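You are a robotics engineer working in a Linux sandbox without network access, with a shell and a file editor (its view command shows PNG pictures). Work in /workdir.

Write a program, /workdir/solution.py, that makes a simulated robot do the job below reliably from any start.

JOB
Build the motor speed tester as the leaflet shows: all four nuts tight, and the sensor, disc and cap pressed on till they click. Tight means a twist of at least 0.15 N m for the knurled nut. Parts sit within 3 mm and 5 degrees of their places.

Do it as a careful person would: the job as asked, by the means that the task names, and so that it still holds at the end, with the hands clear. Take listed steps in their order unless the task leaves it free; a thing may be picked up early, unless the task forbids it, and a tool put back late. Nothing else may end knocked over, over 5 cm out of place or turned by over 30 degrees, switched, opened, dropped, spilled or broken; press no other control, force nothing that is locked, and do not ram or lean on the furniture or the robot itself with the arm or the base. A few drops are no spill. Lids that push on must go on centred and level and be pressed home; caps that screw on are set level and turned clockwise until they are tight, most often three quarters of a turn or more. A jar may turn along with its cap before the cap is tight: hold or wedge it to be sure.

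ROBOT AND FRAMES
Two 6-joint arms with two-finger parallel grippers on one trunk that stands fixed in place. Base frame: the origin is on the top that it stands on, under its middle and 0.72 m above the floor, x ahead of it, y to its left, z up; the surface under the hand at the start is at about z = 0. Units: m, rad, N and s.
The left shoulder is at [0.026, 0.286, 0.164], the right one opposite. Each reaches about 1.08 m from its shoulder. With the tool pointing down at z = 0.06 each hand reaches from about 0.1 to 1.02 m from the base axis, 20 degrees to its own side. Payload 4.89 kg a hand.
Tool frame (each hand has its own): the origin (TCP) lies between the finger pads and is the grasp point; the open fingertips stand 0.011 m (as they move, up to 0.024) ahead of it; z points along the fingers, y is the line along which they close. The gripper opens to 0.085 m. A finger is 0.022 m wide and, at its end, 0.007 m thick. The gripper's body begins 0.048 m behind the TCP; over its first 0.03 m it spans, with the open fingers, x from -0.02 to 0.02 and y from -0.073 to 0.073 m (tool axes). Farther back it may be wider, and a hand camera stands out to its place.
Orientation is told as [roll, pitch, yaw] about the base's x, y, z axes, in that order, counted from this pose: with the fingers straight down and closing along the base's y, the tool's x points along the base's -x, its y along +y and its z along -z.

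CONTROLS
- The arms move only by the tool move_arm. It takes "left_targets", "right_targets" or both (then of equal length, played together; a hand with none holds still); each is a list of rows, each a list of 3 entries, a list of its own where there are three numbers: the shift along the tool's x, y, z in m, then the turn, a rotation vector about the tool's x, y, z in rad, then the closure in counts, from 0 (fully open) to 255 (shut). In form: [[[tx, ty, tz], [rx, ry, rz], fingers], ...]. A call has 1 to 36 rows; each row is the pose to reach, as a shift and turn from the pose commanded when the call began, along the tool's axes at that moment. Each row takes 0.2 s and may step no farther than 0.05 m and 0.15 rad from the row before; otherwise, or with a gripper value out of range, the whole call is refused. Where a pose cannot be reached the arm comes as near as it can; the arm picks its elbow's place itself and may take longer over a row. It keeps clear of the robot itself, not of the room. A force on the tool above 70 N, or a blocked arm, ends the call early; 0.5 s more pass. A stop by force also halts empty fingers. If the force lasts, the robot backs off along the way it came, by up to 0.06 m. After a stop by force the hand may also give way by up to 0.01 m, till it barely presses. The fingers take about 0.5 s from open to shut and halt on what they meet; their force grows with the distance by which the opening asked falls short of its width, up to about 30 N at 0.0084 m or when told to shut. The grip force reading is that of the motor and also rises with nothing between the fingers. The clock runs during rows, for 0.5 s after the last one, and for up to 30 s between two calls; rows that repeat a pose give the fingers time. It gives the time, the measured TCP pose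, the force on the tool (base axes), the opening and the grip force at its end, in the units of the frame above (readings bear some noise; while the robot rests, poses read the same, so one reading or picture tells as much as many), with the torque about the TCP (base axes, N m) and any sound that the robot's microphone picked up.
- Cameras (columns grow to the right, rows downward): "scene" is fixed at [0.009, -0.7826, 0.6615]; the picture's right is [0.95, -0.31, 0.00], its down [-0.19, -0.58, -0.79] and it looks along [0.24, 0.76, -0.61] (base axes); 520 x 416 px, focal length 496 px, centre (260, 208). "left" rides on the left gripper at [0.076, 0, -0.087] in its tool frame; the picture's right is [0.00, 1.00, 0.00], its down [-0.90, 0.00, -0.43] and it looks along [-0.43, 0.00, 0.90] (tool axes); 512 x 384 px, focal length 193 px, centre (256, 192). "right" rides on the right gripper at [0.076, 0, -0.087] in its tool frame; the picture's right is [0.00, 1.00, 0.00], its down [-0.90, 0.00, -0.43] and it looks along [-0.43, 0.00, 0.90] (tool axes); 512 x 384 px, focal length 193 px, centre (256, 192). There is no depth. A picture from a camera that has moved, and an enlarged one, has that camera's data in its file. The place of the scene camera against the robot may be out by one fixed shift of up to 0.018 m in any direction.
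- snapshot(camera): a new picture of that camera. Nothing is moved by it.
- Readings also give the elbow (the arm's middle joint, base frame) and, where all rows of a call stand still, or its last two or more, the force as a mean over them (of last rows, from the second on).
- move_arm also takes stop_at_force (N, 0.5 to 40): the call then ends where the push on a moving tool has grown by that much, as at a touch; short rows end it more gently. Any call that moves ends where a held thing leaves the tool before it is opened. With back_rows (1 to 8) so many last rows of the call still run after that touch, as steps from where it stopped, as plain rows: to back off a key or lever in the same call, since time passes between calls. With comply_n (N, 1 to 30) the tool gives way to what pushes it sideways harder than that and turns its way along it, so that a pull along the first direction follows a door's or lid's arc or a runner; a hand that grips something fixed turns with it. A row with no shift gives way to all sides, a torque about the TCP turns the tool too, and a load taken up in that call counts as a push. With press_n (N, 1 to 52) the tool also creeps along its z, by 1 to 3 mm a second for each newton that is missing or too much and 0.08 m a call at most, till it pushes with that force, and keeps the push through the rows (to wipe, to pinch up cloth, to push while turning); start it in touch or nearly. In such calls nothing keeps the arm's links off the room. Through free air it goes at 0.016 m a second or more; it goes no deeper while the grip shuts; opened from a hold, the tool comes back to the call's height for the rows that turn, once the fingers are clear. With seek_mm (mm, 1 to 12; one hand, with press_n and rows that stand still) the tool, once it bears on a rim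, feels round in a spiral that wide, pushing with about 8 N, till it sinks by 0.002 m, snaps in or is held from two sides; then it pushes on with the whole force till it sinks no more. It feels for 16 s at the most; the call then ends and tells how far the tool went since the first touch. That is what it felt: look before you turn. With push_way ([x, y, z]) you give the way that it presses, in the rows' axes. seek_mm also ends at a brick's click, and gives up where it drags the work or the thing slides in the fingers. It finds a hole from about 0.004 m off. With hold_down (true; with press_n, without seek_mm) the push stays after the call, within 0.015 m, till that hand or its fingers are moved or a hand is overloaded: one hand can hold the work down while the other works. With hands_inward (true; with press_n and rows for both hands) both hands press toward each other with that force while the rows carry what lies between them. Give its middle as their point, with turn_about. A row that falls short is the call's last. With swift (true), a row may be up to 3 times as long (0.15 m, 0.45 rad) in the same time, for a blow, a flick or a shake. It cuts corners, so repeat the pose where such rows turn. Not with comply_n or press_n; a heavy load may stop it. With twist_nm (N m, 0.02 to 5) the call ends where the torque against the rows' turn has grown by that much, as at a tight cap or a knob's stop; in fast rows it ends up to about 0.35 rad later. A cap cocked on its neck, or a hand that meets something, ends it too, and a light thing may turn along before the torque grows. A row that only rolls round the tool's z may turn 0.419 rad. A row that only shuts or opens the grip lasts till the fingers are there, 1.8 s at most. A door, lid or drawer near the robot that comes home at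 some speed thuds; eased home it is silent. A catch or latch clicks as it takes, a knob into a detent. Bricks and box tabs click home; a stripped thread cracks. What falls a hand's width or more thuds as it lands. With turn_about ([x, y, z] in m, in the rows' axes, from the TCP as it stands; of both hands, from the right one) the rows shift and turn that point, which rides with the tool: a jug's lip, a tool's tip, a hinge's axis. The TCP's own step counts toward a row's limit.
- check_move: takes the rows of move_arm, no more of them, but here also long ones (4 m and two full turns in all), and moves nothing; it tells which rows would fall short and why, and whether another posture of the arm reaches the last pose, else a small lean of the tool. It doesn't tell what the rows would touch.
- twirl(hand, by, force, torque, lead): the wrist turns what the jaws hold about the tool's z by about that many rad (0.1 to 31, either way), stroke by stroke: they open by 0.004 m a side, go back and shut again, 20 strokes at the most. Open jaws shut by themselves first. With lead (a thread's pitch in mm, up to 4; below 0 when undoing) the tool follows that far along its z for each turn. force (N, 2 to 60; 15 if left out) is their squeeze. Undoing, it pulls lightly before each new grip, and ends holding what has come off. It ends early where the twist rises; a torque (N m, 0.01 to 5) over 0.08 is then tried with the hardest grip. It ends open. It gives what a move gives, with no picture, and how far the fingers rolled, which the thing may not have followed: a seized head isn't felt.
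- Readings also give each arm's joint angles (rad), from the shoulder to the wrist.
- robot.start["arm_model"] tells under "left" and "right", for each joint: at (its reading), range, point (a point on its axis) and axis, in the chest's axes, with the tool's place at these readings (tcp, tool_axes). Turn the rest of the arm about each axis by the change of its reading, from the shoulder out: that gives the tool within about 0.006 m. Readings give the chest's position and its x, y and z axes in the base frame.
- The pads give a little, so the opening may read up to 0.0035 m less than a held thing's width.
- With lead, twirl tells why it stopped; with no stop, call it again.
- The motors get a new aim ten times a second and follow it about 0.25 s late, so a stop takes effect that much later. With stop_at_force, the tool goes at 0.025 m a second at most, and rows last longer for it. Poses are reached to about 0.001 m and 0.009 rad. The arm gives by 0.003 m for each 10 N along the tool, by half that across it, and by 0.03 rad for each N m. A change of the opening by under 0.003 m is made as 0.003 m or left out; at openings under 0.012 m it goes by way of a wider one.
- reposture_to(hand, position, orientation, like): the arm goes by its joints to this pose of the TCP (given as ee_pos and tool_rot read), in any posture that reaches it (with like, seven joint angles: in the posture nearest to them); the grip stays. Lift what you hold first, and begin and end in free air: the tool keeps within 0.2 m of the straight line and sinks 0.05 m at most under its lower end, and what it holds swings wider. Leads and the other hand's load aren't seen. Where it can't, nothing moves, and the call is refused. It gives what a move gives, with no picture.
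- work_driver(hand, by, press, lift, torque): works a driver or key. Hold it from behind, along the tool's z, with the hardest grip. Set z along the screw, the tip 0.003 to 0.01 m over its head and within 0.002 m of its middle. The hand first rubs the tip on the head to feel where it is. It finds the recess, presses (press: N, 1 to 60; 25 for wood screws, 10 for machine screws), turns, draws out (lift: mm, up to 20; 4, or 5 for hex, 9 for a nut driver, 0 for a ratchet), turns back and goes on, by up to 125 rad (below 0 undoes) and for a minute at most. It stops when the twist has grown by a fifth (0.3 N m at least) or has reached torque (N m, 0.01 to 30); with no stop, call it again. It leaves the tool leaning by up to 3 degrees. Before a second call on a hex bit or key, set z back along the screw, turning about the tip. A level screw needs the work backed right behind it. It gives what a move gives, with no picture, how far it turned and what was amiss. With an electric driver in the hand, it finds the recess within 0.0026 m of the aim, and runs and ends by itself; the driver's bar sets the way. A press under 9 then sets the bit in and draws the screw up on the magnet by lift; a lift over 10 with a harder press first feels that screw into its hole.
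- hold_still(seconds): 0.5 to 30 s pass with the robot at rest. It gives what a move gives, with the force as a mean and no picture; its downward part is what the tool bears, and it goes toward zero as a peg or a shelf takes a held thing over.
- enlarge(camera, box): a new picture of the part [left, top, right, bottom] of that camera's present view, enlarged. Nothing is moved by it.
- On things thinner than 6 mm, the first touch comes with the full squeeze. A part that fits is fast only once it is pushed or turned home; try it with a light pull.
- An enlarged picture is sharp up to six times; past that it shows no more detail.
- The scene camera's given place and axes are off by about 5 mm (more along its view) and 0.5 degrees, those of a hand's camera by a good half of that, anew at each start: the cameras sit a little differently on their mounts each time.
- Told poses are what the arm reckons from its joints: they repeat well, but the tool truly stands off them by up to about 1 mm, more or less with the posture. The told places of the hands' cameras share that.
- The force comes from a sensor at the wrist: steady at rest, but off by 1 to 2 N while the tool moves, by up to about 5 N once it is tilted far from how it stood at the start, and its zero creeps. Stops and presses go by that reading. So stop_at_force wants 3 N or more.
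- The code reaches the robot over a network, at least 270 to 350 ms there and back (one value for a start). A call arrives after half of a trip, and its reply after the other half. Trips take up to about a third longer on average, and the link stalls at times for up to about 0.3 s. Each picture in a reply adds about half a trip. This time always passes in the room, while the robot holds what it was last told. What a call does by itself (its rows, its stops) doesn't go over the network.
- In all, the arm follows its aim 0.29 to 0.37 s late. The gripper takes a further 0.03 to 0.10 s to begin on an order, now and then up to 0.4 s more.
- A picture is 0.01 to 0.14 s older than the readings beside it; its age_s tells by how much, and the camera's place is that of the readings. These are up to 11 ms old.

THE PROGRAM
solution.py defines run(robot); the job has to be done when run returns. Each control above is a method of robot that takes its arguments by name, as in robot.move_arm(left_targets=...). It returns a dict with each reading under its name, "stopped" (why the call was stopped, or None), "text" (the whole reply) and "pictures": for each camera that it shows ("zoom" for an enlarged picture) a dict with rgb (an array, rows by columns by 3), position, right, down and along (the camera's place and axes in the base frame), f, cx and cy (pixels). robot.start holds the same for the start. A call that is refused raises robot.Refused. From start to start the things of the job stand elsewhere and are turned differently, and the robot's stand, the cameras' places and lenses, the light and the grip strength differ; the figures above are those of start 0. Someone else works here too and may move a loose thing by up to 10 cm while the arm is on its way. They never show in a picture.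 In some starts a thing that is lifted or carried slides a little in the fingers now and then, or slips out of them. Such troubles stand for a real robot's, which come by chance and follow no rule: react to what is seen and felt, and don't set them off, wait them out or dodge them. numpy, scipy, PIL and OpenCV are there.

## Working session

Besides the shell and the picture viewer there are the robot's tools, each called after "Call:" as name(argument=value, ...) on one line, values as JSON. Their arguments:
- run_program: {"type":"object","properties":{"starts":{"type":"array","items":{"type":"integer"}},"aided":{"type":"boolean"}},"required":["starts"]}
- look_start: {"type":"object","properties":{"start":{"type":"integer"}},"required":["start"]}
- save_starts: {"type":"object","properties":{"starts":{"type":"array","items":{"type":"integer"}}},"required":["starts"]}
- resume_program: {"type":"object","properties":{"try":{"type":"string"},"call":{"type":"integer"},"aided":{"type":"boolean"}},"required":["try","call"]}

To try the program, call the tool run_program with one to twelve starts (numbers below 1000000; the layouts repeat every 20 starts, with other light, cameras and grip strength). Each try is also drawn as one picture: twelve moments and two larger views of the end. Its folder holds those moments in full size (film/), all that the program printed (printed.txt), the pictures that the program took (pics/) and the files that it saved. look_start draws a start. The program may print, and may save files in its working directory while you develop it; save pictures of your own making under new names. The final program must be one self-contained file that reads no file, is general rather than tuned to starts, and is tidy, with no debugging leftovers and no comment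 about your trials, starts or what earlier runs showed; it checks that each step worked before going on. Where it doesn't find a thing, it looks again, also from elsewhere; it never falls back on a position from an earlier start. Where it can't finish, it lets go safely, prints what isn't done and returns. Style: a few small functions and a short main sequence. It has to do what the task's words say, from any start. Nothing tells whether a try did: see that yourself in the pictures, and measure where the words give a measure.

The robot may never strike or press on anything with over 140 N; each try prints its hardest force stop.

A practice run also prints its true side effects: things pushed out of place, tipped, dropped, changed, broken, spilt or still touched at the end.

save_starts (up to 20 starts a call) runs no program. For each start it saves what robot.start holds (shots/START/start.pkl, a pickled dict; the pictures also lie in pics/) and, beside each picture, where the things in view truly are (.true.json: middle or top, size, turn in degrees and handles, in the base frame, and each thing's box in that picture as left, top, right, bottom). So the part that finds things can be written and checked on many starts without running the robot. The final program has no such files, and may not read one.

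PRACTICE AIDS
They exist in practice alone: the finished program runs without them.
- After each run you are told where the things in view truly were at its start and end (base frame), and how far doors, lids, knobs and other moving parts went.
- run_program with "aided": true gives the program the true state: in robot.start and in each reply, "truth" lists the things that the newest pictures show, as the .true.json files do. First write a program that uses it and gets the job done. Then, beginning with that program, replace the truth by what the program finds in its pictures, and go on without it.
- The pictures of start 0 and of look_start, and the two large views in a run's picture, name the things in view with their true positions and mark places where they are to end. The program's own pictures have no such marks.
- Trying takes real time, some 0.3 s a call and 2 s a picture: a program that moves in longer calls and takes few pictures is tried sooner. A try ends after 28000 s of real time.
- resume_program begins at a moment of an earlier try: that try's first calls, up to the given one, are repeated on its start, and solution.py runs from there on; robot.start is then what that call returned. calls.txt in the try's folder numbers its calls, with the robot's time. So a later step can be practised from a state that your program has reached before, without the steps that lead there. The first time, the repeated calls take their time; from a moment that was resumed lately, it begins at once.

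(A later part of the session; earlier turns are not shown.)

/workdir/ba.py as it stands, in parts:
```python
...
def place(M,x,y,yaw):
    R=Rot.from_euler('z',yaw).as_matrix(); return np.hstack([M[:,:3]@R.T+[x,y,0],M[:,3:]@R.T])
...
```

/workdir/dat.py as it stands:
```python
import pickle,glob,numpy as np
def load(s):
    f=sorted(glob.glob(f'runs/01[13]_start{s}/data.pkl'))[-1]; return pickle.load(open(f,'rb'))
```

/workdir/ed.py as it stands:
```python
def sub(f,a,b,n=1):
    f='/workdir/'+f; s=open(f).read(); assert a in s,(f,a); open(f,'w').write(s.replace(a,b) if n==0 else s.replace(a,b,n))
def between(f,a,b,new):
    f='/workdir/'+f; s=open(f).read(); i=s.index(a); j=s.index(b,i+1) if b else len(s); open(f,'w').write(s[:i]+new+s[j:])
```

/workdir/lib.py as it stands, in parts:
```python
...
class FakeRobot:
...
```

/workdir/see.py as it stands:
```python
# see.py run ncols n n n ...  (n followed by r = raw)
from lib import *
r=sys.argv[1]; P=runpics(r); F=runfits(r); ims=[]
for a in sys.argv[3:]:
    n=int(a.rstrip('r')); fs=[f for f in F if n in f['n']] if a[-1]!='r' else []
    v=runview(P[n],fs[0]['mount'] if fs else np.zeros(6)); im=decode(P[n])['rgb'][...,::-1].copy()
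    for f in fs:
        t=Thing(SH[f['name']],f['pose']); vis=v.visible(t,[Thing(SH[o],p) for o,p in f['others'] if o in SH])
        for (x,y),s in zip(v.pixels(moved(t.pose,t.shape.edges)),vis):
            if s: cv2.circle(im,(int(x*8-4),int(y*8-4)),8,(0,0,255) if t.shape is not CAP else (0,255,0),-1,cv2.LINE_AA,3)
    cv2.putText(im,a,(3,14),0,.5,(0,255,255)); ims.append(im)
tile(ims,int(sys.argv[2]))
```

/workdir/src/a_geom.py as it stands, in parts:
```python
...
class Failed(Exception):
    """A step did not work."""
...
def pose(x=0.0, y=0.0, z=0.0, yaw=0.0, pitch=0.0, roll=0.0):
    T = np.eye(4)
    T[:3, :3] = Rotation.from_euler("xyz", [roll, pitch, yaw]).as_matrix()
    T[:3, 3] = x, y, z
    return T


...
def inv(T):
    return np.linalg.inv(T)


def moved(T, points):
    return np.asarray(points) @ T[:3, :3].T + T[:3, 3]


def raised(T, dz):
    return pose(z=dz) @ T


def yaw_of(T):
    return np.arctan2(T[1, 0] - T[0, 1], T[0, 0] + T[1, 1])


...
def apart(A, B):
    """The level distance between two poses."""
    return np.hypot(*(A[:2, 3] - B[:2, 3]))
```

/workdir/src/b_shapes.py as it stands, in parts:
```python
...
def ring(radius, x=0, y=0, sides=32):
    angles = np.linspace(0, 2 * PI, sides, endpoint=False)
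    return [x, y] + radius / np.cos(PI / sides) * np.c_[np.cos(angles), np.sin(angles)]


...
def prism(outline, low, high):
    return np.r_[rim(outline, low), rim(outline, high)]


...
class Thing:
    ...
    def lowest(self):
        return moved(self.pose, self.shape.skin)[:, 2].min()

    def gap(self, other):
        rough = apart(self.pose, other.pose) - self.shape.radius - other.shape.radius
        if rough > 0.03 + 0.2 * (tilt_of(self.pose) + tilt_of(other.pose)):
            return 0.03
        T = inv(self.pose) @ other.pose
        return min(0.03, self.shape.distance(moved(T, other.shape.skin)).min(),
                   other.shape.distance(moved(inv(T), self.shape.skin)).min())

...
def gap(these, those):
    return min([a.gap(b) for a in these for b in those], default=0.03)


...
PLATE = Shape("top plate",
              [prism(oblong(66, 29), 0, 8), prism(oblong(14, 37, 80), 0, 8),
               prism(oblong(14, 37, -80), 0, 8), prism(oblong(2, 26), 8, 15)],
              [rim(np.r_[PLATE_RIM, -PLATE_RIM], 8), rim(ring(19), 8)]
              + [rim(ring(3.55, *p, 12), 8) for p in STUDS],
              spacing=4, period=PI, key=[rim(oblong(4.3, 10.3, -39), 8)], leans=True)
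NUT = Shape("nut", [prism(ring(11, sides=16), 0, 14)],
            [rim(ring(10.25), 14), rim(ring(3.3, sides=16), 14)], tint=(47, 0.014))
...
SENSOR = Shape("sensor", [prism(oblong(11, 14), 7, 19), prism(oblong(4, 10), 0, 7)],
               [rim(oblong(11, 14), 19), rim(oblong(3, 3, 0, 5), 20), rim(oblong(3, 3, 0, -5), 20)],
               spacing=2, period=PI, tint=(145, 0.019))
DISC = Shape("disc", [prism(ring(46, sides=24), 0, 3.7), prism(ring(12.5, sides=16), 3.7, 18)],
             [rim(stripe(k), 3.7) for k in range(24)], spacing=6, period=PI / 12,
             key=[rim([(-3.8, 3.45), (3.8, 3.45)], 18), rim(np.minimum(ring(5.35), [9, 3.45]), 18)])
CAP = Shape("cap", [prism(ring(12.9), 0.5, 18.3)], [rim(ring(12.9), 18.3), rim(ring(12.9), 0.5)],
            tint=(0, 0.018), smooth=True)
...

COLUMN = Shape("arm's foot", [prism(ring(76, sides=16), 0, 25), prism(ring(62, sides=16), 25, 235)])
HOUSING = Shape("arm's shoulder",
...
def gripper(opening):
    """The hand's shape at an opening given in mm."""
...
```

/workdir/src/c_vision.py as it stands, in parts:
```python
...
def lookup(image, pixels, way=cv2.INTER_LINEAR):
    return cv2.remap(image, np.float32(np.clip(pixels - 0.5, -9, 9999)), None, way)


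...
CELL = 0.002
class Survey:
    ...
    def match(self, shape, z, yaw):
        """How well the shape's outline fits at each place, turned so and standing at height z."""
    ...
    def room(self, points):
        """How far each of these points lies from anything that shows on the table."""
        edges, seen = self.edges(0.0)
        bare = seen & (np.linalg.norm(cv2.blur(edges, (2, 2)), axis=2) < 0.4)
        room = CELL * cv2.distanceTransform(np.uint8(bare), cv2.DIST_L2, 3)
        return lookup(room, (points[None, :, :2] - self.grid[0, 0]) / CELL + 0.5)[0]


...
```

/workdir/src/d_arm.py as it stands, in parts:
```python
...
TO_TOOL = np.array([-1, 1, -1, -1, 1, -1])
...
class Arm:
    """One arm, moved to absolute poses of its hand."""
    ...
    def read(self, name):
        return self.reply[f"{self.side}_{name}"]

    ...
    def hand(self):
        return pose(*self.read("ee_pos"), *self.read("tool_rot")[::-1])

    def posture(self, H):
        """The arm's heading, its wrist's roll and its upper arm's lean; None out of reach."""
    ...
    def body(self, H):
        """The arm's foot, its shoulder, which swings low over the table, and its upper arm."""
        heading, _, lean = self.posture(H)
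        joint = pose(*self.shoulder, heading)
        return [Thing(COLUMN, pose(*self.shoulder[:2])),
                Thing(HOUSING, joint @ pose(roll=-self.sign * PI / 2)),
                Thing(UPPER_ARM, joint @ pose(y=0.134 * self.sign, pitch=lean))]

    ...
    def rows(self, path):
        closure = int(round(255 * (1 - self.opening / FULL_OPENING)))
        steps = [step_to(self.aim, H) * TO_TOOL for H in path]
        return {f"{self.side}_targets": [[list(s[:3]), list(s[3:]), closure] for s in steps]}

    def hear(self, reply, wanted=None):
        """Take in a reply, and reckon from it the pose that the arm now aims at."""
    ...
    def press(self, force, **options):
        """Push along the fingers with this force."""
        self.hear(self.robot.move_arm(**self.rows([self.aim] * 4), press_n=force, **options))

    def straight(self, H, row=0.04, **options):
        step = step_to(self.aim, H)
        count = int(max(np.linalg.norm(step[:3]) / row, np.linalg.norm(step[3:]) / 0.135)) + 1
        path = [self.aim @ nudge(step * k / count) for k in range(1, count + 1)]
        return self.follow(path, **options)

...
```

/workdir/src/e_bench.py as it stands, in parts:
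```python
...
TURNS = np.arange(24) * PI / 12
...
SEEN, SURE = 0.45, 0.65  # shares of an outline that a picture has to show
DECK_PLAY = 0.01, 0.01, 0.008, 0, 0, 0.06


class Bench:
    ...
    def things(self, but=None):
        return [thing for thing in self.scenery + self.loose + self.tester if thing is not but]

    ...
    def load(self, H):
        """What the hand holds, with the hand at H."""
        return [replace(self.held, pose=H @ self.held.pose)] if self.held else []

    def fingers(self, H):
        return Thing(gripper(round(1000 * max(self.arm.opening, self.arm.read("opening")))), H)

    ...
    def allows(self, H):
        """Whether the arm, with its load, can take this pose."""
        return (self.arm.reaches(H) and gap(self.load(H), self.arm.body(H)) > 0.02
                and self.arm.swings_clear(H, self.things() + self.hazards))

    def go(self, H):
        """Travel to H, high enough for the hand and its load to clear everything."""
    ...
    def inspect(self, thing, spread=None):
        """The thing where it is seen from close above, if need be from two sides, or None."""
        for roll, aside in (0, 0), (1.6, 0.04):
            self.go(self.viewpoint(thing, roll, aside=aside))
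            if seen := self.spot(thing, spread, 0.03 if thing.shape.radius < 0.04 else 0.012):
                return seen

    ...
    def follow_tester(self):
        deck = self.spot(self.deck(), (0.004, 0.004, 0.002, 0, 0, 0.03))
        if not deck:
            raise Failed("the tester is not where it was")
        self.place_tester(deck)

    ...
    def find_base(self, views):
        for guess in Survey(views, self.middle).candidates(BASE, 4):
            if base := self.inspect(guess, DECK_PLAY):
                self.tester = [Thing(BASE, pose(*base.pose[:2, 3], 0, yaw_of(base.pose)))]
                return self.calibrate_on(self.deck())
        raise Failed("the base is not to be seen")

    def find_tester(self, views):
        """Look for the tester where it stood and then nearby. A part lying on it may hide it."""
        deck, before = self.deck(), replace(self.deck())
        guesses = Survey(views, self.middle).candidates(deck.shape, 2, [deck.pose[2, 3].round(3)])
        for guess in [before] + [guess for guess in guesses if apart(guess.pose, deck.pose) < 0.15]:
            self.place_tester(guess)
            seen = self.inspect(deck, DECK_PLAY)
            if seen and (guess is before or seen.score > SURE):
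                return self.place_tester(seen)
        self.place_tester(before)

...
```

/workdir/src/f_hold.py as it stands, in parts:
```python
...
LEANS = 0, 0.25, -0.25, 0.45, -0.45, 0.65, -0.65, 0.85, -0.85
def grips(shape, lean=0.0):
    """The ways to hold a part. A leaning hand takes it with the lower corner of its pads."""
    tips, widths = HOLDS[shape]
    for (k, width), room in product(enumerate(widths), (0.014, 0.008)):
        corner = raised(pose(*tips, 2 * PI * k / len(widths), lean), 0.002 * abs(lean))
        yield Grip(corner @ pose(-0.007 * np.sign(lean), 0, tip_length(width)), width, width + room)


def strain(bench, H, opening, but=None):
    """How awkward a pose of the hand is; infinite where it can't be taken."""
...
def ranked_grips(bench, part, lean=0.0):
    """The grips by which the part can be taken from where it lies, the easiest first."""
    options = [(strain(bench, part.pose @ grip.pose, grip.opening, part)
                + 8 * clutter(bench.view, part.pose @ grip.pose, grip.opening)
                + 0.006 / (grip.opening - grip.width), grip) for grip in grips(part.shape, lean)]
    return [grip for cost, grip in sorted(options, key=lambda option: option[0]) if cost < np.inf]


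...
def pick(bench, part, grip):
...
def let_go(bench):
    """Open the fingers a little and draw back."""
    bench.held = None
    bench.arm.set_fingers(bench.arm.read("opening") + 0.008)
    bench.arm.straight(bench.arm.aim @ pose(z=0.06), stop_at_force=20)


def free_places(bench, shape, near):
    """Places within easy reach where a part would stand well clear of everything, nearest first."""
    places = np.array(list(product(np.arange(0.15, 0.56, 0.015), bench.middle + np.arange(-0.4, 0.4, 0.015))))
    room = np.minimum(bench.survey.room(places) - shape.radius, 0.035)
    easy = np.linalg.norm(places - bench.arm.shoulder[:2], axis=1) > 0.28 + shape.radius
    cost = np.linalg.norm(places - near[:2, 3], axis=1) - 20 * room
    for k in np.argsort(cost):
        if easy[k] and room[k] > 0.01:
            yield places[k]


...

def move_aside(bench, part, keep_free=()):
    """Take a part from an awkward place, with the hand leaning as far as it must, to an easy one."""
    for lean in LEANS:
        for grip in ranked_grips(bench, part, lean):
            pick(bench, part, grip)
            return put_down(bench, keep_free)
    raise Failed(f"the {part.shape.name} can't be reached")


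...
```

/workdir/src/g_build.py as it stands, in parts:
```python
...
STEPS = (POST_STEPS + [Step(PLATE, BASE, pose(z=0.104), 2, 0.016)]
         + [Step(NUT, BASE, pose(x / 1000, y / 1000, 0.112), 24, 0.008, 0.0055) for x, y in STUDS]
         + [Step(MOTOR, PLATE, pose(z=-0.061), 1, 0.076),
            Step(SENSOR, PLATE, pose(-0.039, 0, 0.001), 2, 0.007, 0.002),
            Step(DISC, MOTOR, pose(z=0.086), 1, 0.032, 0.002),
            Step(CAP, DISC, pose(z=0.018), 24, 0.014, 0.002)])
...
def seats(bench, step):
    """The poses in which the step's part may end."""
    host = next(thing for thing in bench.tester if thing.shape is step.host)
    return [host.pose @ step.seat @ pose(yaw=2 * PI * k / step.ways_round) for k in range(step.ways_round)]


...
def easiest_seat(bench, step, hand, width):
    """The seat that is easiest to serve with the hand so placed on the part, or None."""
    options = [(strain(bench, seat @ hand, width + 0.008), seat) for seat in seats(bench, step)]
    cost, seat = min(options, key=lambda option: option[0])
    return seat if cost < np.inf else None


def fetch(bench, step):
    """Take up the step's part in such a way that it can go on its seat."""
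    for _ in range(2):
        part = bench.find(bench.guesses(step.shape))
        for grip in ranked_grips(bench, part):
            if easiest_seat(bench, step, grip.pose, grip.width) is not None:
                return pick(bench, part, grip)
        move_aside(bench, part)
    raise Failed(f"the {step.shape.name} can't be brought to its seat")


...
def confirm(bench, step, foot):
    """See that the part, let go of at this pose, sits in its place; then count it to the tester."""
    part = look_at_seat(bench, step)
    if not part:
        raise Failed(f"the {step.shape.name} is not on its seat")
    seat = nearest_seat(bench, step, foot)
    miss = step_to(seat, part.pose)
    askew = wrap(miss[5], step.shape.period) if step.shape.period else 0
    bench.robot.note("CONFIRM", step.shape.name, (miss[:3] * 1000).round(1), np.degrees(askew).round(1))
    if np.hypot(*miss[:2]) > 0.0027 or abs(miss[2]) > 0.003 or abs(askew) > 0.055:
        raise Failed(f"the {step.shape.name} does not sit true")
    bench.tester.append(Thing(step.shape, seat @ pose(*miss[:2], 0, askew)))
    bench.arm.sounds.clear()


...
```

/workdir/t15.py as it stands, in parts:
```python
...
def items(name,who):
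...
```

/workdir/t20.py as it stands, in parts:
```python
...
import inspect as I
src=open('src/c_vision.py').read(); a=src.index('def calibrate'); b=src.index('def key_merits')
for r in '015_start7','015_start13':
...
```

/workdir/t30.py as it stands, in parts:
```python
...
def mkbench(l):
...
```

```bash
cd /workdir && grep '^##' runs/022_start60/log.txt | cut -c1-150 | sed -n '/STEP 4/,$p' | head -32; grep -h 'CONFIRM' runs/022*/log.txt | awk '{print $3}' | sort | uniq -c; python3 - <<'E'
import re,glob,collections,numpy as np
R=collections.defaultdict(list)
for f in glob.glob('/workdir/runs/022*/log.txt'):
    for l in open(f):
        m=re.match(r'## CONFIRM (.*) \[(.*)\] (.*)',l)
        if m:
            v=[float(x) for x in m[2].split(',')]; R[m[1]].append((np.hypot(*v[:2]),v[2],float(m[3])))
for k,v in R.items():
    v=np.array(v); print(k,len(v),'xy',np.sort(v[:,0])[-3:].round(1),'z',np.sort(v[:,1])[[0,1,-2,-1]],'yaw',np.sort(abs(v[:,2]))[-3:])
E
grep -h 'PRESSED' runs/022*/log.txt | cut -c1-120
```

```text
## STEP 4 post after call 86 t 179.2
## M inspect [88] <post [401.1, 38.1, 8.0] yaw1.4 tilt0.0 s1.00> d [1.1, 1.1, 0.0] [0.0, 0.0, 1.4]
## M grasp [91] <post [401.2, 37.7, 8.0] yaw1.4 tilt0.0 s1.00> d [0.1, -0.3, 0.0] [0.0, 0.0, 0.1]
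## M follow_tester [98] <base [167.2, 124.2, -0.1] yaw106.0 tilt0.0 s0.96> d [0.2, 0.2, 0.2] [0.0, 0.0, 0.1]
## M measure_held [99] <post [121.7, 194.4, 149.9] yaw-74.2 tilt0.3 s1.00> d [0.8, 0.0, 0.0] [-0.0, -0.0, 0.0]
## LEFT post [0.1, 0.1, -0.2, 2.0, -2.0, -1.1]
## M inspect [105] <post [121.6, 193.6, 12.7] yaw106.0 tilt0.0 s0.98> d [-0.8, -0.3, -1.2] [0.0, 0.0, -0.1]
## M follow_tester [106] <base [167.0, 123.6, 2.8] yaw105.9 tilt0.0 s0.74> d [-0.5, 0.4, 2.9] [0.0, 0.0, -0.1]
## CONFIRM post [0.3, 0.6, -4.1] 0.0
## FAILED the post does not sit true
## M inspect [122] <base [167.5, 124.0, -0.3] yaw105.9 tilt0.0 s0.83> d [0.2, -0.5, -3.1] [0.0, 0.0, -0.0]
## STOCK peg b(380,15)0.84 top p(486,185)0.81 nut(204,-23)0.92 nut(338,149)0.89 nut(354,203)0.89 nut(158,-157)0.72 motor(378,-211)0.56 senso(494,-361)
## STEP 4 post after call 122 t 256.3
## M inspect [124] <post [121.4, 193.8, 12.7] yaw106.0 tilt0.0 s0.98> d [-0.2, 0.1, -1.0] [0.0, 0.0, 0.1]
## M follow_tester [125] <base [167.1, 123.5, 2.0] yaw106.0 tilt0.0 s0.72> d [-0.3, 0.5, 2.3] [0.0, 0.0, 0.1]
## M grasp [128] <post [121.9, 194.0, 12.7] yaw106.1 tilt0.0 s0.98> d [0.1, -0.5, 0.0] [0.0, 0.0, 0.1]
## LEFT post [0.1, -1.3, -3.3, -2.0, -2.0, -0.9]
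## M inspect [136] <post [121.6, 193.5, 12.5] yaw106.1 tilt0.0 s1.00> d [-0.2, -0.6, -3.5] [0.0, 0.0, 0.0]
## M follow_tester [137] <base [166.9, 123.6, 2.3] yaw106.0 tilt0.0 s0.74> d [0.1, 0.1, 0.3] [0.0, 0.0, -0.0]
## CONFIRM post [-0.4, -0.7, -3.8] 0.1
## FAILED the post does not sit true
## M inspect [153] <base [167.4, 123.8, -0.3] yaw105.9 tilt0.0 s0.82> d [0.0, -0.5, -2.5] [0.0, 0.0, -0.2]
## STOCK peg b(380,15)0.85 top p(486,185)0.81 nut(338,149)0.91 nut(204,-23)0.91 nut(354,203)0.89 nut(158,-157)0.86 motor(378,-211)0.63 senso(494,-361)
## STEP 4 post after call 153 t 321.3
## M inspect [155] <post [121.4, 193.4, 12.7] yaw106.0 tilt0.0 s0.98> d [-0.5, 0.2, -1.1] [0.0, 0.0, 0.1]
## M follow_tester [156] <base [166.8, 123.7, 2.2] yaw106.0 tilt0.0 s0.72> d [0.1, 0.6, 2.4] [0.0, 0.0, 0.1]
## M grasp [159] <post [121.8, 193.7, 12.7] yaw106.1 tilt0.0 s0.95> d [0.2, -0.5, 0.0] [0.0, 0.0, 0.1]
## LEFT post [0.1, -1.1, -3.5, 0.0, -1.0, 1.6]
## M inspect [167] <post [121.2, 194.2, 13.1] yaw106.1 tilt0.0 s0.98> d [0.3, -0.7, -3.0] [0.0, 0.0, 0.1]
## M follow_tester [168] <base [166.8, 123.4, 2.9] yaw106.0 tilt0.0 s0.75> d [-0.3, 0.1, 0.8] [0.0, 0.0, -0.0]
## CONFIRM post [0.6, -0.7, -3.8] 0.1
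## FAILED the post does not sit true
      6 cap
      6 disc
      7 motor
     32 nut
     43 post
      6 sensor
      8 top
post 43 xy [0.9 1.2 1.2] z [-4.1 -3.8  1.5  2.7] yaw [0.6 0.6 0.8]
top plate 8 xy [0.8 1.  1.1] z [-0.4 -0.   2.1  2.6] yaw [0.2 0.3 0.4]
nut 32 xy [1.3 1.4 1.6] z [-0.3 -0.3  1.9  2.2] yaw [0. 0. 0.]
motor 7 xy [0.4 0.4 1.2] z [-1.6 -0.4  0.2  0.7] yaw [0.1 0.2 0.2]
sensor 6 xy [0.1 0.2 0.5] z [-2.2 -1.9 -0.2  0. ] yaw [0.3 0.9 1.1]
disc 6 xy [0.3 0.5 1.1] z [-0.6 -0.5 -0.1 -0.1] yaw [0.2 0.3 0.3]
cap 6 xy [0.4 0.5 0.5] z [0.2 0.2 0.5 0.6] yaw [0. 0. 0.]
## PRESSED sensor 0.18093803283829313 ['snap']
## PRESSED disc -3.705674019519767 ['snap']
## PRESSED cap -2.9387864051465264 ['snap']
## PRESSED sensor -0.5328038389984247 ['snap']
## PRESSED disc -3.405751028900672 ['snap']
## PRESSED cap -4.320580305457594 ['snap']
## PRESSED sensor -0.49584923959118676 ['snap']
## PRESSED disc -3.754142212546552 ['snap']
## PRESSED cap -3.5551461812086957 ['snap']
## PRESSED sensor 0.3636092136240082 ['snap']
## PRESSED disc -2.4208426536991845 ['snap']
## PRESSED cap -2.597756301944476 ['snap']
## PRESSED sensor 0.19314338922341023 ['snap']
## PRESSED disc -4.381495963735105 ['snap']
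## PRESSED cap -5.329638402436249 ['snap']
## PRESSED sensor 0.577213521348291 ['snap']
## PRESSED disc -2.22926674359028 ['snap']
## PRESSED cap -2.910637468061028 ['snap']
```

```bash
cd /workdir && python3 see.py 022_start60 3 106 105 98 && cp pics/g.png pics/g1.png && cat t30.py map.py tab2.py && python3 map.py 5 6 12 4 15 3
```

```text
# offline: plan drags from the truth
from lib import *
from tab2 import truth
class R(FakeRobot):
    def note(s,*a): pass
def mkbench(l):
    b=Bench(R(l)); T=truth(l)
    for t in T:
        P=pose(*t['centre'][:2],t['foot_top_z'][0],np.radians(t['yaw']))
        if t['name']=='steel base': b.tester=[Thing(BASE,P)]
        elif t['name'] in NAMES: b.loose.append(Thing(NAMES[t['name']],P))
        elif 'leaflet' in t['name']:
            P=pose(t['centre'][0]-.0965,t['centre'][1]); b.scenery+=[Thing(LEAFLET,P),Thing(WALL,P)]
    ps=[t.pose for t in b.loose if t.shape is POST]
    b.loose.insert(0,Thing(BOARD,pose(*np.mean([p[:2,3] for p in ps],0),0,yaw_of(ps[0]))))
    b.view=b.lens; return b
if __name__=='__main__':
  for l in 1,6,10,5:
    b=mkbench(l); base=b.deck(); t0=time.time()
    if l==10: b.loose=[t for t in b.loose if t.shape is not MOTOR]
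    base.pose = max((base.pose, base.pose @ pose(yaw=PI)),key=lambda P: apart(P @ pose(0.08), pose(*b.arm.shoulder)))
    holds=ranked_grips(b,base); drag,w=plan_drag(b,base,holds[0]); g=drag_path(base.pose,*drag,1)[0]
    print(l,len(holds),round(stud_reach(b,base.pose),3),np.round(drag,3),[(p.shape.name,p.pose[:2,3]) for p in w],g[:2,3],np.degrees(yaw_of(g)).round(),round(time.time()-t0))
# map.py l l l : top view of layouts
from lib import *
from tab2 import truth
ims=[]
for l in map(int,sys.argv[1:]):
    yc=.5 if l in(1,5,6,10,12,14,19) else -.1
    im=np.full((400,480,3),255,np.uint8); S=500
    px=lambda p:np.int32(np.c_[240-(np.reshape(p,(-1,2))[:,1]-yc)*S,370-np.reshape(p,(-1,2))[:,0]*S])
    for ax in (.06,.42),(.06,-.42):
        for r in .076,.215,.25: cv2.circle(im,tuple(map(int,px(ax)[0])),int(r*S),(180,180,180))
    for t in truth(l):
        P=pose(*t['centre'][:2],0,np.radians(t['yaw'])); sx,sy=np.array(t['size'][:2])/2
        c=(0,0,0) if t['name'] in NAMES else (150,150,255)
        cv2.polylines(im,[px(moved(P,np.c_[oblong(sx,sy),np.zeros(4)])[:,:2])],True,c)
        if t['name'] in NAMES and 'post' not in t['name']: cv2.putText(im,t['name'].split()[-1][:3],tuple(map(int,px(t['centre'][:2])[0])),0,.35,(200,0,0))
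        if t['name']=='steel base':
            for q in px(moved(P,[(x/1000,y/1000,0) for x,y in STUDS])[:,:2]): cv2.circle(im,tuple(map(int,q)),2,(0,0,255),-1)
    cv2.putText(im,str(l),(5,20),0,.7,(0,0,0)); ims.append(im)
tile(ims,3)
from lib import *
import json,os
def truth(l):
    T=[]
    for s in (l,l+20):
        for f in glob.glob(f'shots/{s}/pics/*.true.json'):
            for t in json.load(open(f))['things']:
                if not any(u['name']==t['name'] and np.linalg.norm(np.subtract(u['centre'],t['centre']))<0.01 for u in T): T.append(t)
    if l<18:
        for t in load(40+l)['truth']:
            if t['name'] in NAMES and sum(u['name']==t['name'] for u in T)<(4 if t['name'] in('square post','knurled nut') else 1) and not any(u['name']==t['name'] and np.linalg.norm(np.subtract(u['centre'],t['centre']))<0.01 for u in T): T.append(t)
    return T
if __name__=='__main__':
  for l in range(20):
    T=truth(l); yc=.5 if l in(1,5,6,10,12,14,19) else -.1
    ax=np.array([.06,.42 if yc>0 else -.42]); out=[]
    for t in T:
        if t['name'] not in NAMES: continue
        P=pose(*t['centre'][:2],0,np.radians(t['yaw']))
        pts=moved(P,[(x/1000,y/1000,0) for x,y in STUDS])[:,:2] if t['name']=='steel base' else P[None,:2,3]
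        r=np.hypot(*(pts-ax).T); r2=np.hypot(*(pts-ax*[1,-1]).T).min()
        b=np.degrees(np.arctan2(*(P[:2,3]-ax)[::-1]))
        if t['name']=='steel base': out.insert(0,f"BASE({t['centre'][0]},{t['centre'][1]},{t['yaw']:.0f}) r{r.min():.2f}-{r.max():.2f}")
        elif r.min()<.26 or r.max()>.75: out.append(f"{t['name'].split()[-1]} r{r.min():.3f}@{b:.0f} y{t['yaw']:.0f}")
        if r2<.25 and t['foot_top_z'][1]>.05: out.append(f"IDLE {t['name']} {r2:.2f}")
    print(l,yc,sum(t['name'] in NAMES for t in T),' | '.join(out))
  print({(t['name'],t['foot_top_z'][1]) for l in range(20) for t in truth(l) if t['name'] not in NAMES})
```

View /workdir/pics/g1.png

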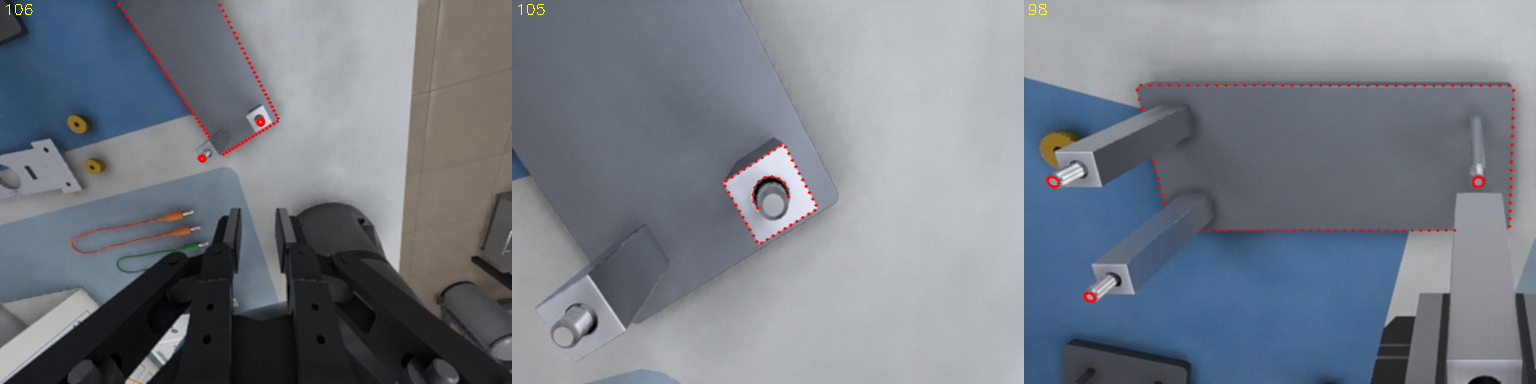

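View /workdir/pics/g.png

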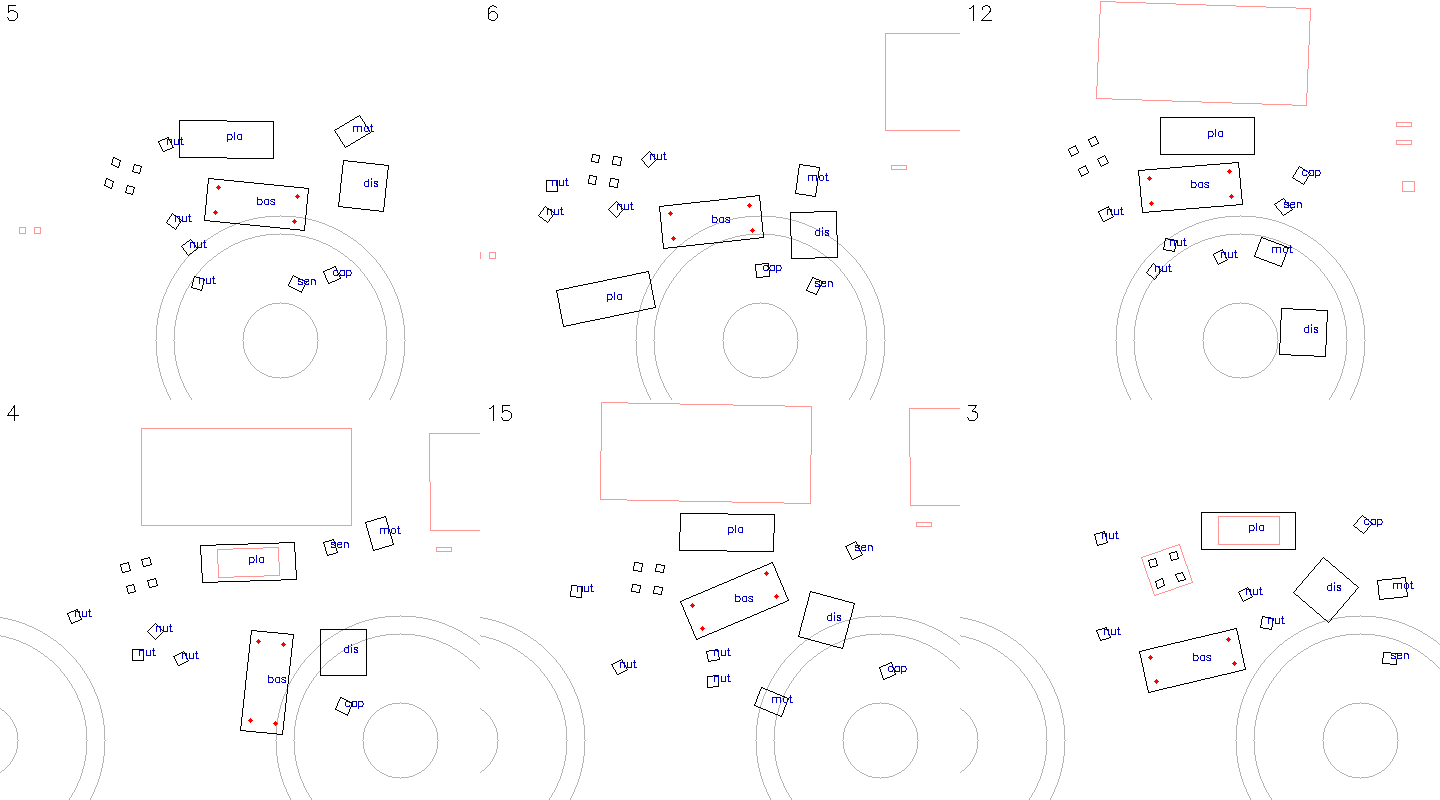

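```bash
cd /workdir && cat > t35.py <<'E'
# which near parts can be taken once the tester stands
from t30 import *
END={1:(.314,.511,-71),5:(.343,.464,-87),6:(.317,.521,-69),10:(.358,.482,83)}
def built(l,upto):
    b=mkbench(l)
    if l in END: b.tester[0].pose=pose(*END[l][:2],0,np.radians(END[l][2]))
    for s in STEPS[:upto]:
        b.tester.append(Thing(s.shape,seats(b,s)[0]))
    b.loose=[t for t in b.loose if t.shape not in [s.shape for s in STEPS[:upto]] or (t.shape is NUT and upto<9)]
    return b
def why(b,H,op,part):
    p=b.arm.posture(H)
    if p is None: return 'reach'
    if abs(p[1])>2.8: return 'roll'
    if p[2]<-.88: return 'lean'
    for back in 0,.06,.12:
        P=H@pose(z=back)
        if not b.arm.posture(P): return 'reach2'
        g=[gap([Thing(gripper(40),P)],[t]) for t in b.arm.body(P)]
        if min(g)<.022: return 'self%d:%d'%(np.argmin(g),min(g)*1000)
        if not b.allows(P): return 'allow'
    hands = [Thing(gripper(round(1000 * op)), H @ pose(z=back)) for back in (0, 0.04, 0.08)]
    t=min(b.things(part),key=lambda t:gap(hands,[t]))
    g=gap(hands,[t])
    return t.shape.name[:4]+'%d'%(g*1000) if g<.001 else 'floor' if hands[0].lowest()<-.002 else 'OK'
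if __name__=='__main__':
  for l in range(20):
    for shape,upto in (NUT,5),(SENSOR,10),(DISC,11),(CAP,12):
        b=built(l,upto)
        for part in b.loose:
            r=apart(part.pose,pose(*b.arm.shoulder))
            if part.shape is shape and r<.2:
                ok={lean:sum(strain(b,part.pose@g.pose,g.opening,part)<np.inf for g in list(grips(shape,lean))[1::2]) for lean in LEANS if lean>0 or 1}
                print(l,shape.name,round(r,3),{k:int(v) for k,v in ok.items() if v},flush=True)
                if not any(ok.values()):
                    for lean in LEANS: print('   ',lean,[why(b,part.pose@g.pose,g.opening,part) for g in list(grips(shape,lean))[1::2]])
E
time python3 t35.py
```

```text
0 cap 0.16 {0.45: 3, -0.45: 4, 0.65: 7, -0.65: 4, 0.85: 10, -0.85: 4}
3 sensor 0.174 {-0.25: 1, 0.45: 1, -0.45: 1, 0.65: 1, -0.65: 1, 0.85: 1}
4 cap 0.13 {}
    0 ['reach', 'reach', 'reach', 'reach', 'reach', 'reach', 'reach', 'reach', 'reach', 'reach', 'reach', 'reach', 'reach', 'reach', 'reach', 'reach', 'reach', 'reach', 'reach', 'reach', 'reach', 'reach', 'reach', 'reach']
    0.25 ['reach', 'reach', 'reach', 'reach', 'reach', 'reach', 'reach', 'reach', 'reach', 'reach', 'reach', 'reach', 'reach', 'reach', 'reach', 'reach', 'reach', 'reach', 'reach', 'reach', 'reach', 'reach', 'reach', 'reach']
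    -0.25 ['reach', 'reach', 'reach', 'reach', 'reach', 'reach', 'reach', 'reach', 'reach', 'reach', 'reach', 'reach', 'reach', 'reach', 'reach', 'reach', 'reach', 'reach', 'reach', 'reach', 'reach', 'reach', 'reach', 'reach']
    0.45 ['reach', 'reach', 'reach', 'self1:-35', 'self1:-21', 'self1:-9', 'self1:1', 'self1:7', 'reach', 'reach', 'reach', 'reach', 'reach', 'reach', 'reach', 'reach', 'reach', 'reach', 'reach', 'reach', 'reach', 'reach', 'reach', 'reach']
    -0.45 ['reach', 'reach', 'reach', 'reach', 'reach', 'reach', 'reach', 'reach', 'reach', 'reach', 'reach', 'reach', 'reach', 'reach', 'reach', 'roll', 'self1:12', 'self1:19', 'disc-13', 'disc-13', 'reach', 'reach', 'reach', 'reach']
    0.65 ['reach', 'self1:-43', 'self1:-21', 'self1:-4', 'self1:9', 'self1:16', 'self1:19', 'disc-22', 'self0:18', 'self0:16', 'reach', 'reach', 'reach', 'reach', 'reach', 'reach', 'reach', 'reach', 'reach', 'reach', 'reach', 'reach', 'reach', 'reach']
    -0.65 ['reach', 'reach', 'reach', 'reach', 'reach', 'reach', 'reach', 'reach', 'reach', 'reach', 'reach', 'reach', 'reach', 'roll', 'roll', 'roll', 'roll', 'allow', 'disc-23', 'disc-22', 'self0:18', 'self0:16', 'reach', 'reach']
    0.85 ['self1:-41', 'self1:-13', 'self1:9', 'self0:21', 'nut-17', 'disc-31', 'disc-44', 'disc-43', 'self0:21', 'self0:19', 'self0:19', 'reach', 'reach', 'reach', 'reach', 'reach', 'reach', 'reach', 'reach', 'reach', 'reach', 'reach', 'reach', 'reach']
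    -0.85 ['reach', 'reach', 'reach', 'reach', 'reach', 'reach', 'reach', 'reach', 'reach', 'reach', 'reach', 'reach', 'roll', 'roll', 'roll', 'roll', 'roll', 'roll', 'roll', 'allow', 'self0:21', 'self0:19', 'self0:19', 'reach']
5 nut 0.199 {0.25: 4, -0.25: 4, 0.45: 8, -0.45: 4, 0.65: 9, -0.65: 4, 0.85: 7}
5 sensor 0.117 {}
    0 ['reach', 'reach', 'reach', 'reach']
    0.25 ['reach', 'reach', 'reach', 'reach']
    -0.25 ['reach', 'reach', 'reach', 'reach']
    0.45 ['reach', 'reach', 'self1:-10', 'reach']
    -0.45 ['self1:13', 'reach', 'reach', 'reach']
    0.65 ['reach', 'reach', 'self1:11', 'reach']
    -0.65 ['self0:18', 'reach', 'reach', 'reach']
    0.85 ['reach', 'reach', 'self0:20', 'self1:-46']
    -0.85 ['self0:20', 'roll', 'reach', 'reach']
5 cap 0.167 {0.45: 3, -0.45: 4, 0.65: 7, -0.65: 4, 0.85: 8, -0.85: 3}
6 sensor 0.154 {0.65: 2, -0.65: 1, 0.85: 2, -0.85: 1}
6 cap 0.139 {-0.45: 2, 0.65: 2, -0.65: 2, 0.85: 3, -0.85: 3}
8 disc 0.181 {-0.25: 3, 0.45: 6, -0.45: 5, 0.65: 9, -0.65: 4, 0.85: 9, -0.85: 4}
9 cap 0.179 {-0.25: 2, 0.45: 6, -0.45: 4, 0.65: 9, -0.65: 5, 0.85: 8, -0.85: 4}
10 nut 0.145 {}
    0 ['reach', 'reach', 'reach', 'reach', 'reach', 'reach', 'reach', 'reach', 'reach', 'reach', 'reach', 'reach', 'reach', 'reach', 'reach', 'reach', 'reach', 'reach', 'reach', 'reach', 'reach', 'reach', 'reach', 'reach']
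    0.25 ['reach', 'reach', 'reach', 'reach', 'reach', 'reach', 'reach', 'reach', 'reach', 'reach', 'reach', 'reach', 'reach', 'reach', 'reach', 'reach', 'reach', 'reach', 'reach', 'reach', 'reach', 'reach', 'reach', 'reach']
    -0.25 ['reach', 'reach', 'reach', 'reach', 'reach', 'reach', 'reach', 'reach', 'reach', 'reach', 'reach', 'reach', 'reach', 'reach', 'reach', 'reach', 'reach', 'reach', 'reach', 'reach', 'reach', 'reach', 'reach', 'reach']
    0.45 ['reach', 'reach', 'reach', 'reach', 'reach', 'reach', 'reach', 'reach', 'reach', 'reach', 'reach', 'reach', 'reach', 'self1:21', 'self1:14', 'self1:6', 'self1:-3', 'self1:-16', 'self1:-31', 'self1:-48', 'reach', 'reach', 'reach', 'reach']
    -0.45 ['reach', 'allow', 'allow', 'allow', 'roll', 'roll', 'roll', 'roll', 'reach', 'reach', 'reach', 'reach', 'reach', 'reach', 'reach', 'reach', 'reach', 'reach', 'reach', 'reach', 'reach', 'reach', 'reach', 'reach']
    0.65 ['reach', 'reach', 'reach', 'reach', 'reach', 'reach', 'reach', 'reach', 'reach', 'reach', 'reach', 'allow', 'allow', 'allow', 'allow', 'allow', 'self1:18', 'self1:10', 'self1:-2', 'self1:-23', 'self1:-49', 'reach', 'reach', 'reach']
    -0.65 ['allow', 'allow', 'allow', 'allow', 'roll', 'roll', 'roll', 'roll', 'roll', 'reach', 'reach', 'reach', 'reach', 'reach', 'reach', 'reach', 'reach', 'reach', 'reach', 'reach', 'reach', 'reach', 'reach', 'allow']
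    0.85 ['reach', 'reach', 'reach', 'reach', 'reach', 'reach', 'reach', 'reach', 'reach', 'reach', 'top -12', 'top -13', 'allow', 'allow', 'allow', 'allow', 'allow', 'allow', 'self1:19', 'self1:4', 'self1:-22', 'self1:-54', 'reach', 'reach']
    -0.85 ['allow', 'allow', 'roll', 'roll', 'roll', 'roll', 'roll', 'roll', 'roll', 'roll', 'reach', 'reach', 'reach', 'reach', 'reach', 'reach', 'reach', 'reach', 'reach', 'reach', 'reach', 'reach', 'top -13', 'top -13']
12 nut 0.171 {0.45: 4, -0.45: 1}
12 disc 0.128 {0.65: 1, -0.65: 2, 0.85: 4}
14 nut 0.195 {0.25: 3, 0.85: 1}
14 sensor 0.13 {0.85: 1}
15 cap 0.139 {-0.45: 3, 0.65: 4, -0.65: 4, 0.85: 8, -0.85: 3}
18 disc 0.173 {-0.25: 2, 0.45: 5, -0.45: 4, 0.65: 8, -0.65: 4, 0.85: 8, -0.85: 4}
19 nut 0.157 {0.45: 1, -0.45: 1}
real	0m25.013s
user	0m23.525s
sys	0m0.660s
```

```bash
cd /workdir && cp -r src src_v3 && python3 - <<'E'
from ed import *
# deck height is known
sub('src/e_bench.py','(0.004, 0.004, 0.002, 0, 0, 0.03)','(0.004, 0.004, 0, 0, 0, 0.03)')
sub('src/e_bench.py','DECK_PLAY = 0.01, 0.01, 0.008, 0, 0, 0.06\n','')
sub('src/e_bench.py','self.inspect(guess, DECK_PLAY)','self.inspect(guess, (0.01, 0.01, 0.008, 0, 0, 0.06))')
sub('src/e_bench.py','self.inspect(deck, DECK_PLAY)','self.inspect(deck, (0.01, 0.01, 0, 0, 0, 0.06))')
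sub('src/g_build.py','abs(miss[2]) > 0.003','miss[2] > 0.003')
sub('src/d_arm.py','''Thing(COLUMN, pose(*self.shoulder[:2]))''','''Thing(COLUMN, pose(*self.shoulder[:2]))''')
sub('src/b_shapes.py','prism(ring(76, sides=16), 0, 25)','prism(ring(76, sides=16), 0, 25)')
sub('src/d_arm.py','''        self.hear(self.robot.move_arm(**self.rows([self.aim] * 4), press_n=force, **options))''','''        down = list(-self.aim[2, :3] * TO_TOOL[:3])
        self.hear(self.robot.move_arm(**self.rows([self.aim] * 4), press_n=force, push_way=down, **options))''')
sub('src/d_arm.py','Push along the fingers with this force.','Push down with this force.')
sub('src/c_vision.py','''        return lookup(room, (points[None, :, :2] - self.grid[0, 0]) / CELL + 0.5)[0]''','''        return lookup(room, (points[..., :2] - self.grid[0, 0]) / CELL + 0.5)''')
between('src/f_hold.py','def free_places','def move_aside','''def free_poses(bench, shape, near):
    """Poses within easy reach in which a part would stand clear of all that shows, the nearest first."""
    places = np.array(list(product(np.arange(0.15, 0.56, 0.015), bench.middle + np.arange(-0.4, 0.4, 0.015))))
    places = places[np.linalg.norm(places - bench.arm.shoulder[:2], axis=1) > 0.28 + shape.radius / 2]
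    footprint = shape.skin[np.unique((shape.skin[:, :2] / 0.008).round(), axis=0, return_index=True)[1]]
    rooms = np.array([bench.survey.room(places[:, None] + moved(pose(yaw=yaw), footprint)[:, :2]).min(1)
                      for yaw in TURNS[::2]]).T.clip(0, 0.035)
    for k in np.argsort(np.linalg.norm(places - near[:2, 3], axis=1) - 20 * rooms.max(1)):
        if rooms[k].max() > 0.008:
            yield [pose(*places[k], 0, yaw) for yaw in TURNS[::2][rooms[k] > 0.8 * rooms[k].max()]]


def put_down(bench, keep_free=()):
    """Set the held part down on a free place."""
    arm, shape = bench.arm, bench.held.shape
    for poses in free_poses(bench, shape, arm.aim):
        hands = [P @ inv(bench.held.pose) for P in poses
                 if gap([Thing(shape, P)], [*bench.things(), *keep_free]) > 0.025]
        hands = [raised(H, max(0, -bench.fingers(H).lowest())) for H in hands]
        strains = [strain(bench, H, arm.read("opening") + 0.008) for H in hands]
        if min(strains, default=np.inf) < np.inf:
            break
    else:
        raise Failed(f"there is no room to put the {shape.name} down")
    H = hands[np.argmin(strains)]
    bench.go(raised(H, 0.04))
    arm.straight(raised(H, -0.005), stop_at_force=4)
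    if arm.hand[2, 3] - H[2, 3] > 0.015:
        raise Failed(f"something lies under the {shape.name}")
    foot = bench.load(arm.hand)[0].pose
    let_go(bench)
    bench.loose.insert(0, Thing(shape, pose(*foot[:2, 3], 0, yaw_of(foot))))


''')
sub('src/g_build.py','''        for grip in ranked_grips(bench, part):
            if easiest_seat(bench, step, grip.pose, grip.width) is not None:
                return pick(bench, part, grip)
''','''        for lean in LEANS[:5] if step.shape is PLATE else [0]:
            for grip in ranked_grips(bench, part, lean):
                if easiest_seat(bench, step, grip.pose, grip.width) is not None:
                    return pick(bench, part, grip)
''')
E
cat x_reach.py | head -40; cat x_drag.py; python3 -c "
import json;print(json.dumps(json.load(open('shots/5/pics/000_left.true.json'))['things'][:2]))"
```

```text
import pickle
def run(robot):
    side='right'; a=Arm(robot,side); Arm(robot,'left').stand_aside()
    a.travel(pose(*a.shoulder[:2],0.25,0.3)@pose(0.36))
    dice=np.random.default_rng(int(abs(robot.start['pictures']['scene']['rgb'].mean()*1000))); out=[]
    while len(out)<330:
        r=dice.uniform(.11,.27); z=dice.choice([.022,.028,.1,.135,.2]); lean=dice.choice([0,0,.2,.4,.6,.8]); yaw=dice.uniform(-1,1)*(1.2 if lean else 2.8)
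        H=pose(*a.shoulder[:2],z,0.3)@pose(r,yaw=yaw,pitch=lean)
        w=np.hypot(*(moved(H,[0,0,.242])-a.shoulder)[:2])
        if not .17<w<.31: continue
        a.opening=.04
        B=H@pose(z=.06); path=(a.route(a.aim,B)+a.route(B,H))[-36:]
        t=robot.check_move(**a.rows(path))['text']; out.append((r,z,lean,yaw,H,len(path),t))
    pickle.dump(out,open('reach.pkl','wb'))
ATTEMPTS=2
_fo=Arm.follow
def _fo2(s,path,**o):
    if _sys._getframe(1).f_code.co_name!='draw_out': return _fo(s,path,**o)
    for k in range(0,len(path),5): _fo(s,path[k:k+5],**o)
Arm.follow=_fo2
_do=draw_out; _n=[0]
def draw_out(b,base):
    _n[0]+=1
    if _n[0]>2: raise _Stop
    _do(b,base)
[{"name": "steel base", "centre": [0.331, 0.467, 0.06], "size": [0.2, 0.084, 0.12], "yaw": -96.0, "tilt": 0, "foot_top_z": [0.0, 0.12], "box": [0, 174, 116, 239]}, {"name": "square post", "centre": [0.373, 0.762, 0.053], "size": [0.015, 0.015, 0.09], "yaw": -108.0, "tilt": 0, "foot_top_z": [0.008, 0.098], "box": [185, 207, 198, 227]}]
```

```bash
cd /workdir && ls runs/*/reach.pkl; cat > t36.py <<'E'
from lib import *
import re
a=Arm(FakeRobot(7),'right'); rows=[]
for f in glob.glob('runs/*/reach.pkl'):
    for r,z,lean,yaw,H,n,t in pickle.load(open(f,'rb')):
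        if a.posture(H) is None: continue
        g=[gap([Thing(gripper(40),H)],[x]) for x in a.body(H)]
        rows.append((g,r,z,lean,yaw,a.posture(H),t))
print(len(rows))
for g,r,z,lean,yaw,p,t in sorted(rows,key=lambda x:x[0][0]):
    if g[0]<.029 and min(g[1:])>.015: print(np.round(g,3),round(r,3),z,lean,round(yaw,2),np.round(p,2),t[:150].replace('\n',' '))
E
python3 t36.py
```

```text
runs/014_start27/reach.pkl
runs/014_start7/reach.pkl
549
[0.012 0.019 0.03 ] 0.121 0.2 0.6 1.04 [ 0.21  1.05 -0.81] right hand would fall short: row 12 (row 12: the arm would meet the robot's body; short by 0.017 m and 0.0 rad; no clear posture reaches the last pose
[0.015 0.016 0.03 ] 0.126 0.022 0.6 0.43 [-0.02  0.66 -0.28] every row is in reach
[0.017 0.03  0.03 ] 0.131 0.022 0.8 0.44 [ 0.08  0.49 -0.04] every row is in reach
[0.017 0.022 0.03 ] 0.134 0.028 0.6 0.63 [ 0.07  0.77 -0.29] every row is in reach
[0.02  0.029 0.03 ] 0.134 0.028 0.8 0.31 [ 0.02  0.44 -0.05] every row is in reach
[0.021 0.03  0.03 ] 0.141 0.022 0.8 0.9 [ 0.31  0.71 -0.05] every row is in reach
[0.022 0.016 0.03 ] 0.173 0.135 0.2 -0.34 [-0.43  0.39 -0.82] every row is in reach
[0.023 0.022 0.03 ] 0.135 0.028 0.8 -0.25 [-0.29  0.24 -0.05] every row is in reach
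[0.023 0.03  0.03 ] 0.142 0.2 0.4 1.03 [-0.    1.31 -0.9 ] every row is in reach
[0.024 0.016 0.03 ] 0.175 0.135 0.2 -0.33 [-0.42  0.38 -0.81] every row is in reach
[0.024 0.016 0.03 ] 0.172 0.135 0.2 0.41 [-0.28  0.98 -0.84] right hand would fall short: row 7 (row 7: the arm would meet the robot's body; short by 0.016 m and 0.0 rad; no clear posture reaches the last pose f
[0.024 0.018 0.029] 0.145 0.022 0.8 -0.73 [-0.57  0.1  -0.05] every row is in reach
[0.024 0.019 0.03 ] 0.175 0.135 0.2 0.2 [-0.3   0.8  -0.81] every row is in reach
[0.025 0.024 0.03 ] 0.155 0.028 0.4 0.57 [-0.08  0.91 -0.43] every row is in reach
[0.025 0.016 0.03 ] 0.15 0.135 0.4 0.2 [-0.21  0.66 -0.69] every row is in reach
[0.025 0.016 0.021] 0.14 0.1 0.6 -0.59 [-0.52  0.19 -0.49] every row is in reach
[0.026 0.025 0.03 ] 0.146 0.022 0.8 -0.55 [-0.45  0.14 -0.02] every row is in reach
[0.026 0.03  0.03 ] 0.147 0.022 0.6 0.65 [ 0.09  0.76 -0.21] every row is in reach
[0.027 0.017 0.03 ] 0.125 0.2 0.8 0.12 [-0.09  0.38 -0.45] every row is in reach
[0.027 0.022 0.03 ] 0.138 0.1 0.6 -0.3 [-0.37  0.3  -0.47] every row is in reach
[0.027 0.03  0.03 ] 0.145 0.028 0.8 1.12 [ 0.4   0.85 -0.1 ] right hand would fall short: row 13 (row 13: the arm would meet the robot's body; short by 0.007 m and 0.0 rad; no clear posture reaches the last pose
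[0.028 0.03  0.03 ] 0.134 0.1 0.8 0.44 [ 0.09  0.49 -0.28] every row is in reach
[0.028 0.03  0.03 ] 0.152 0.028 0.6 0.73 [ 0.12  0.81 -0.23] every row is in reach
```

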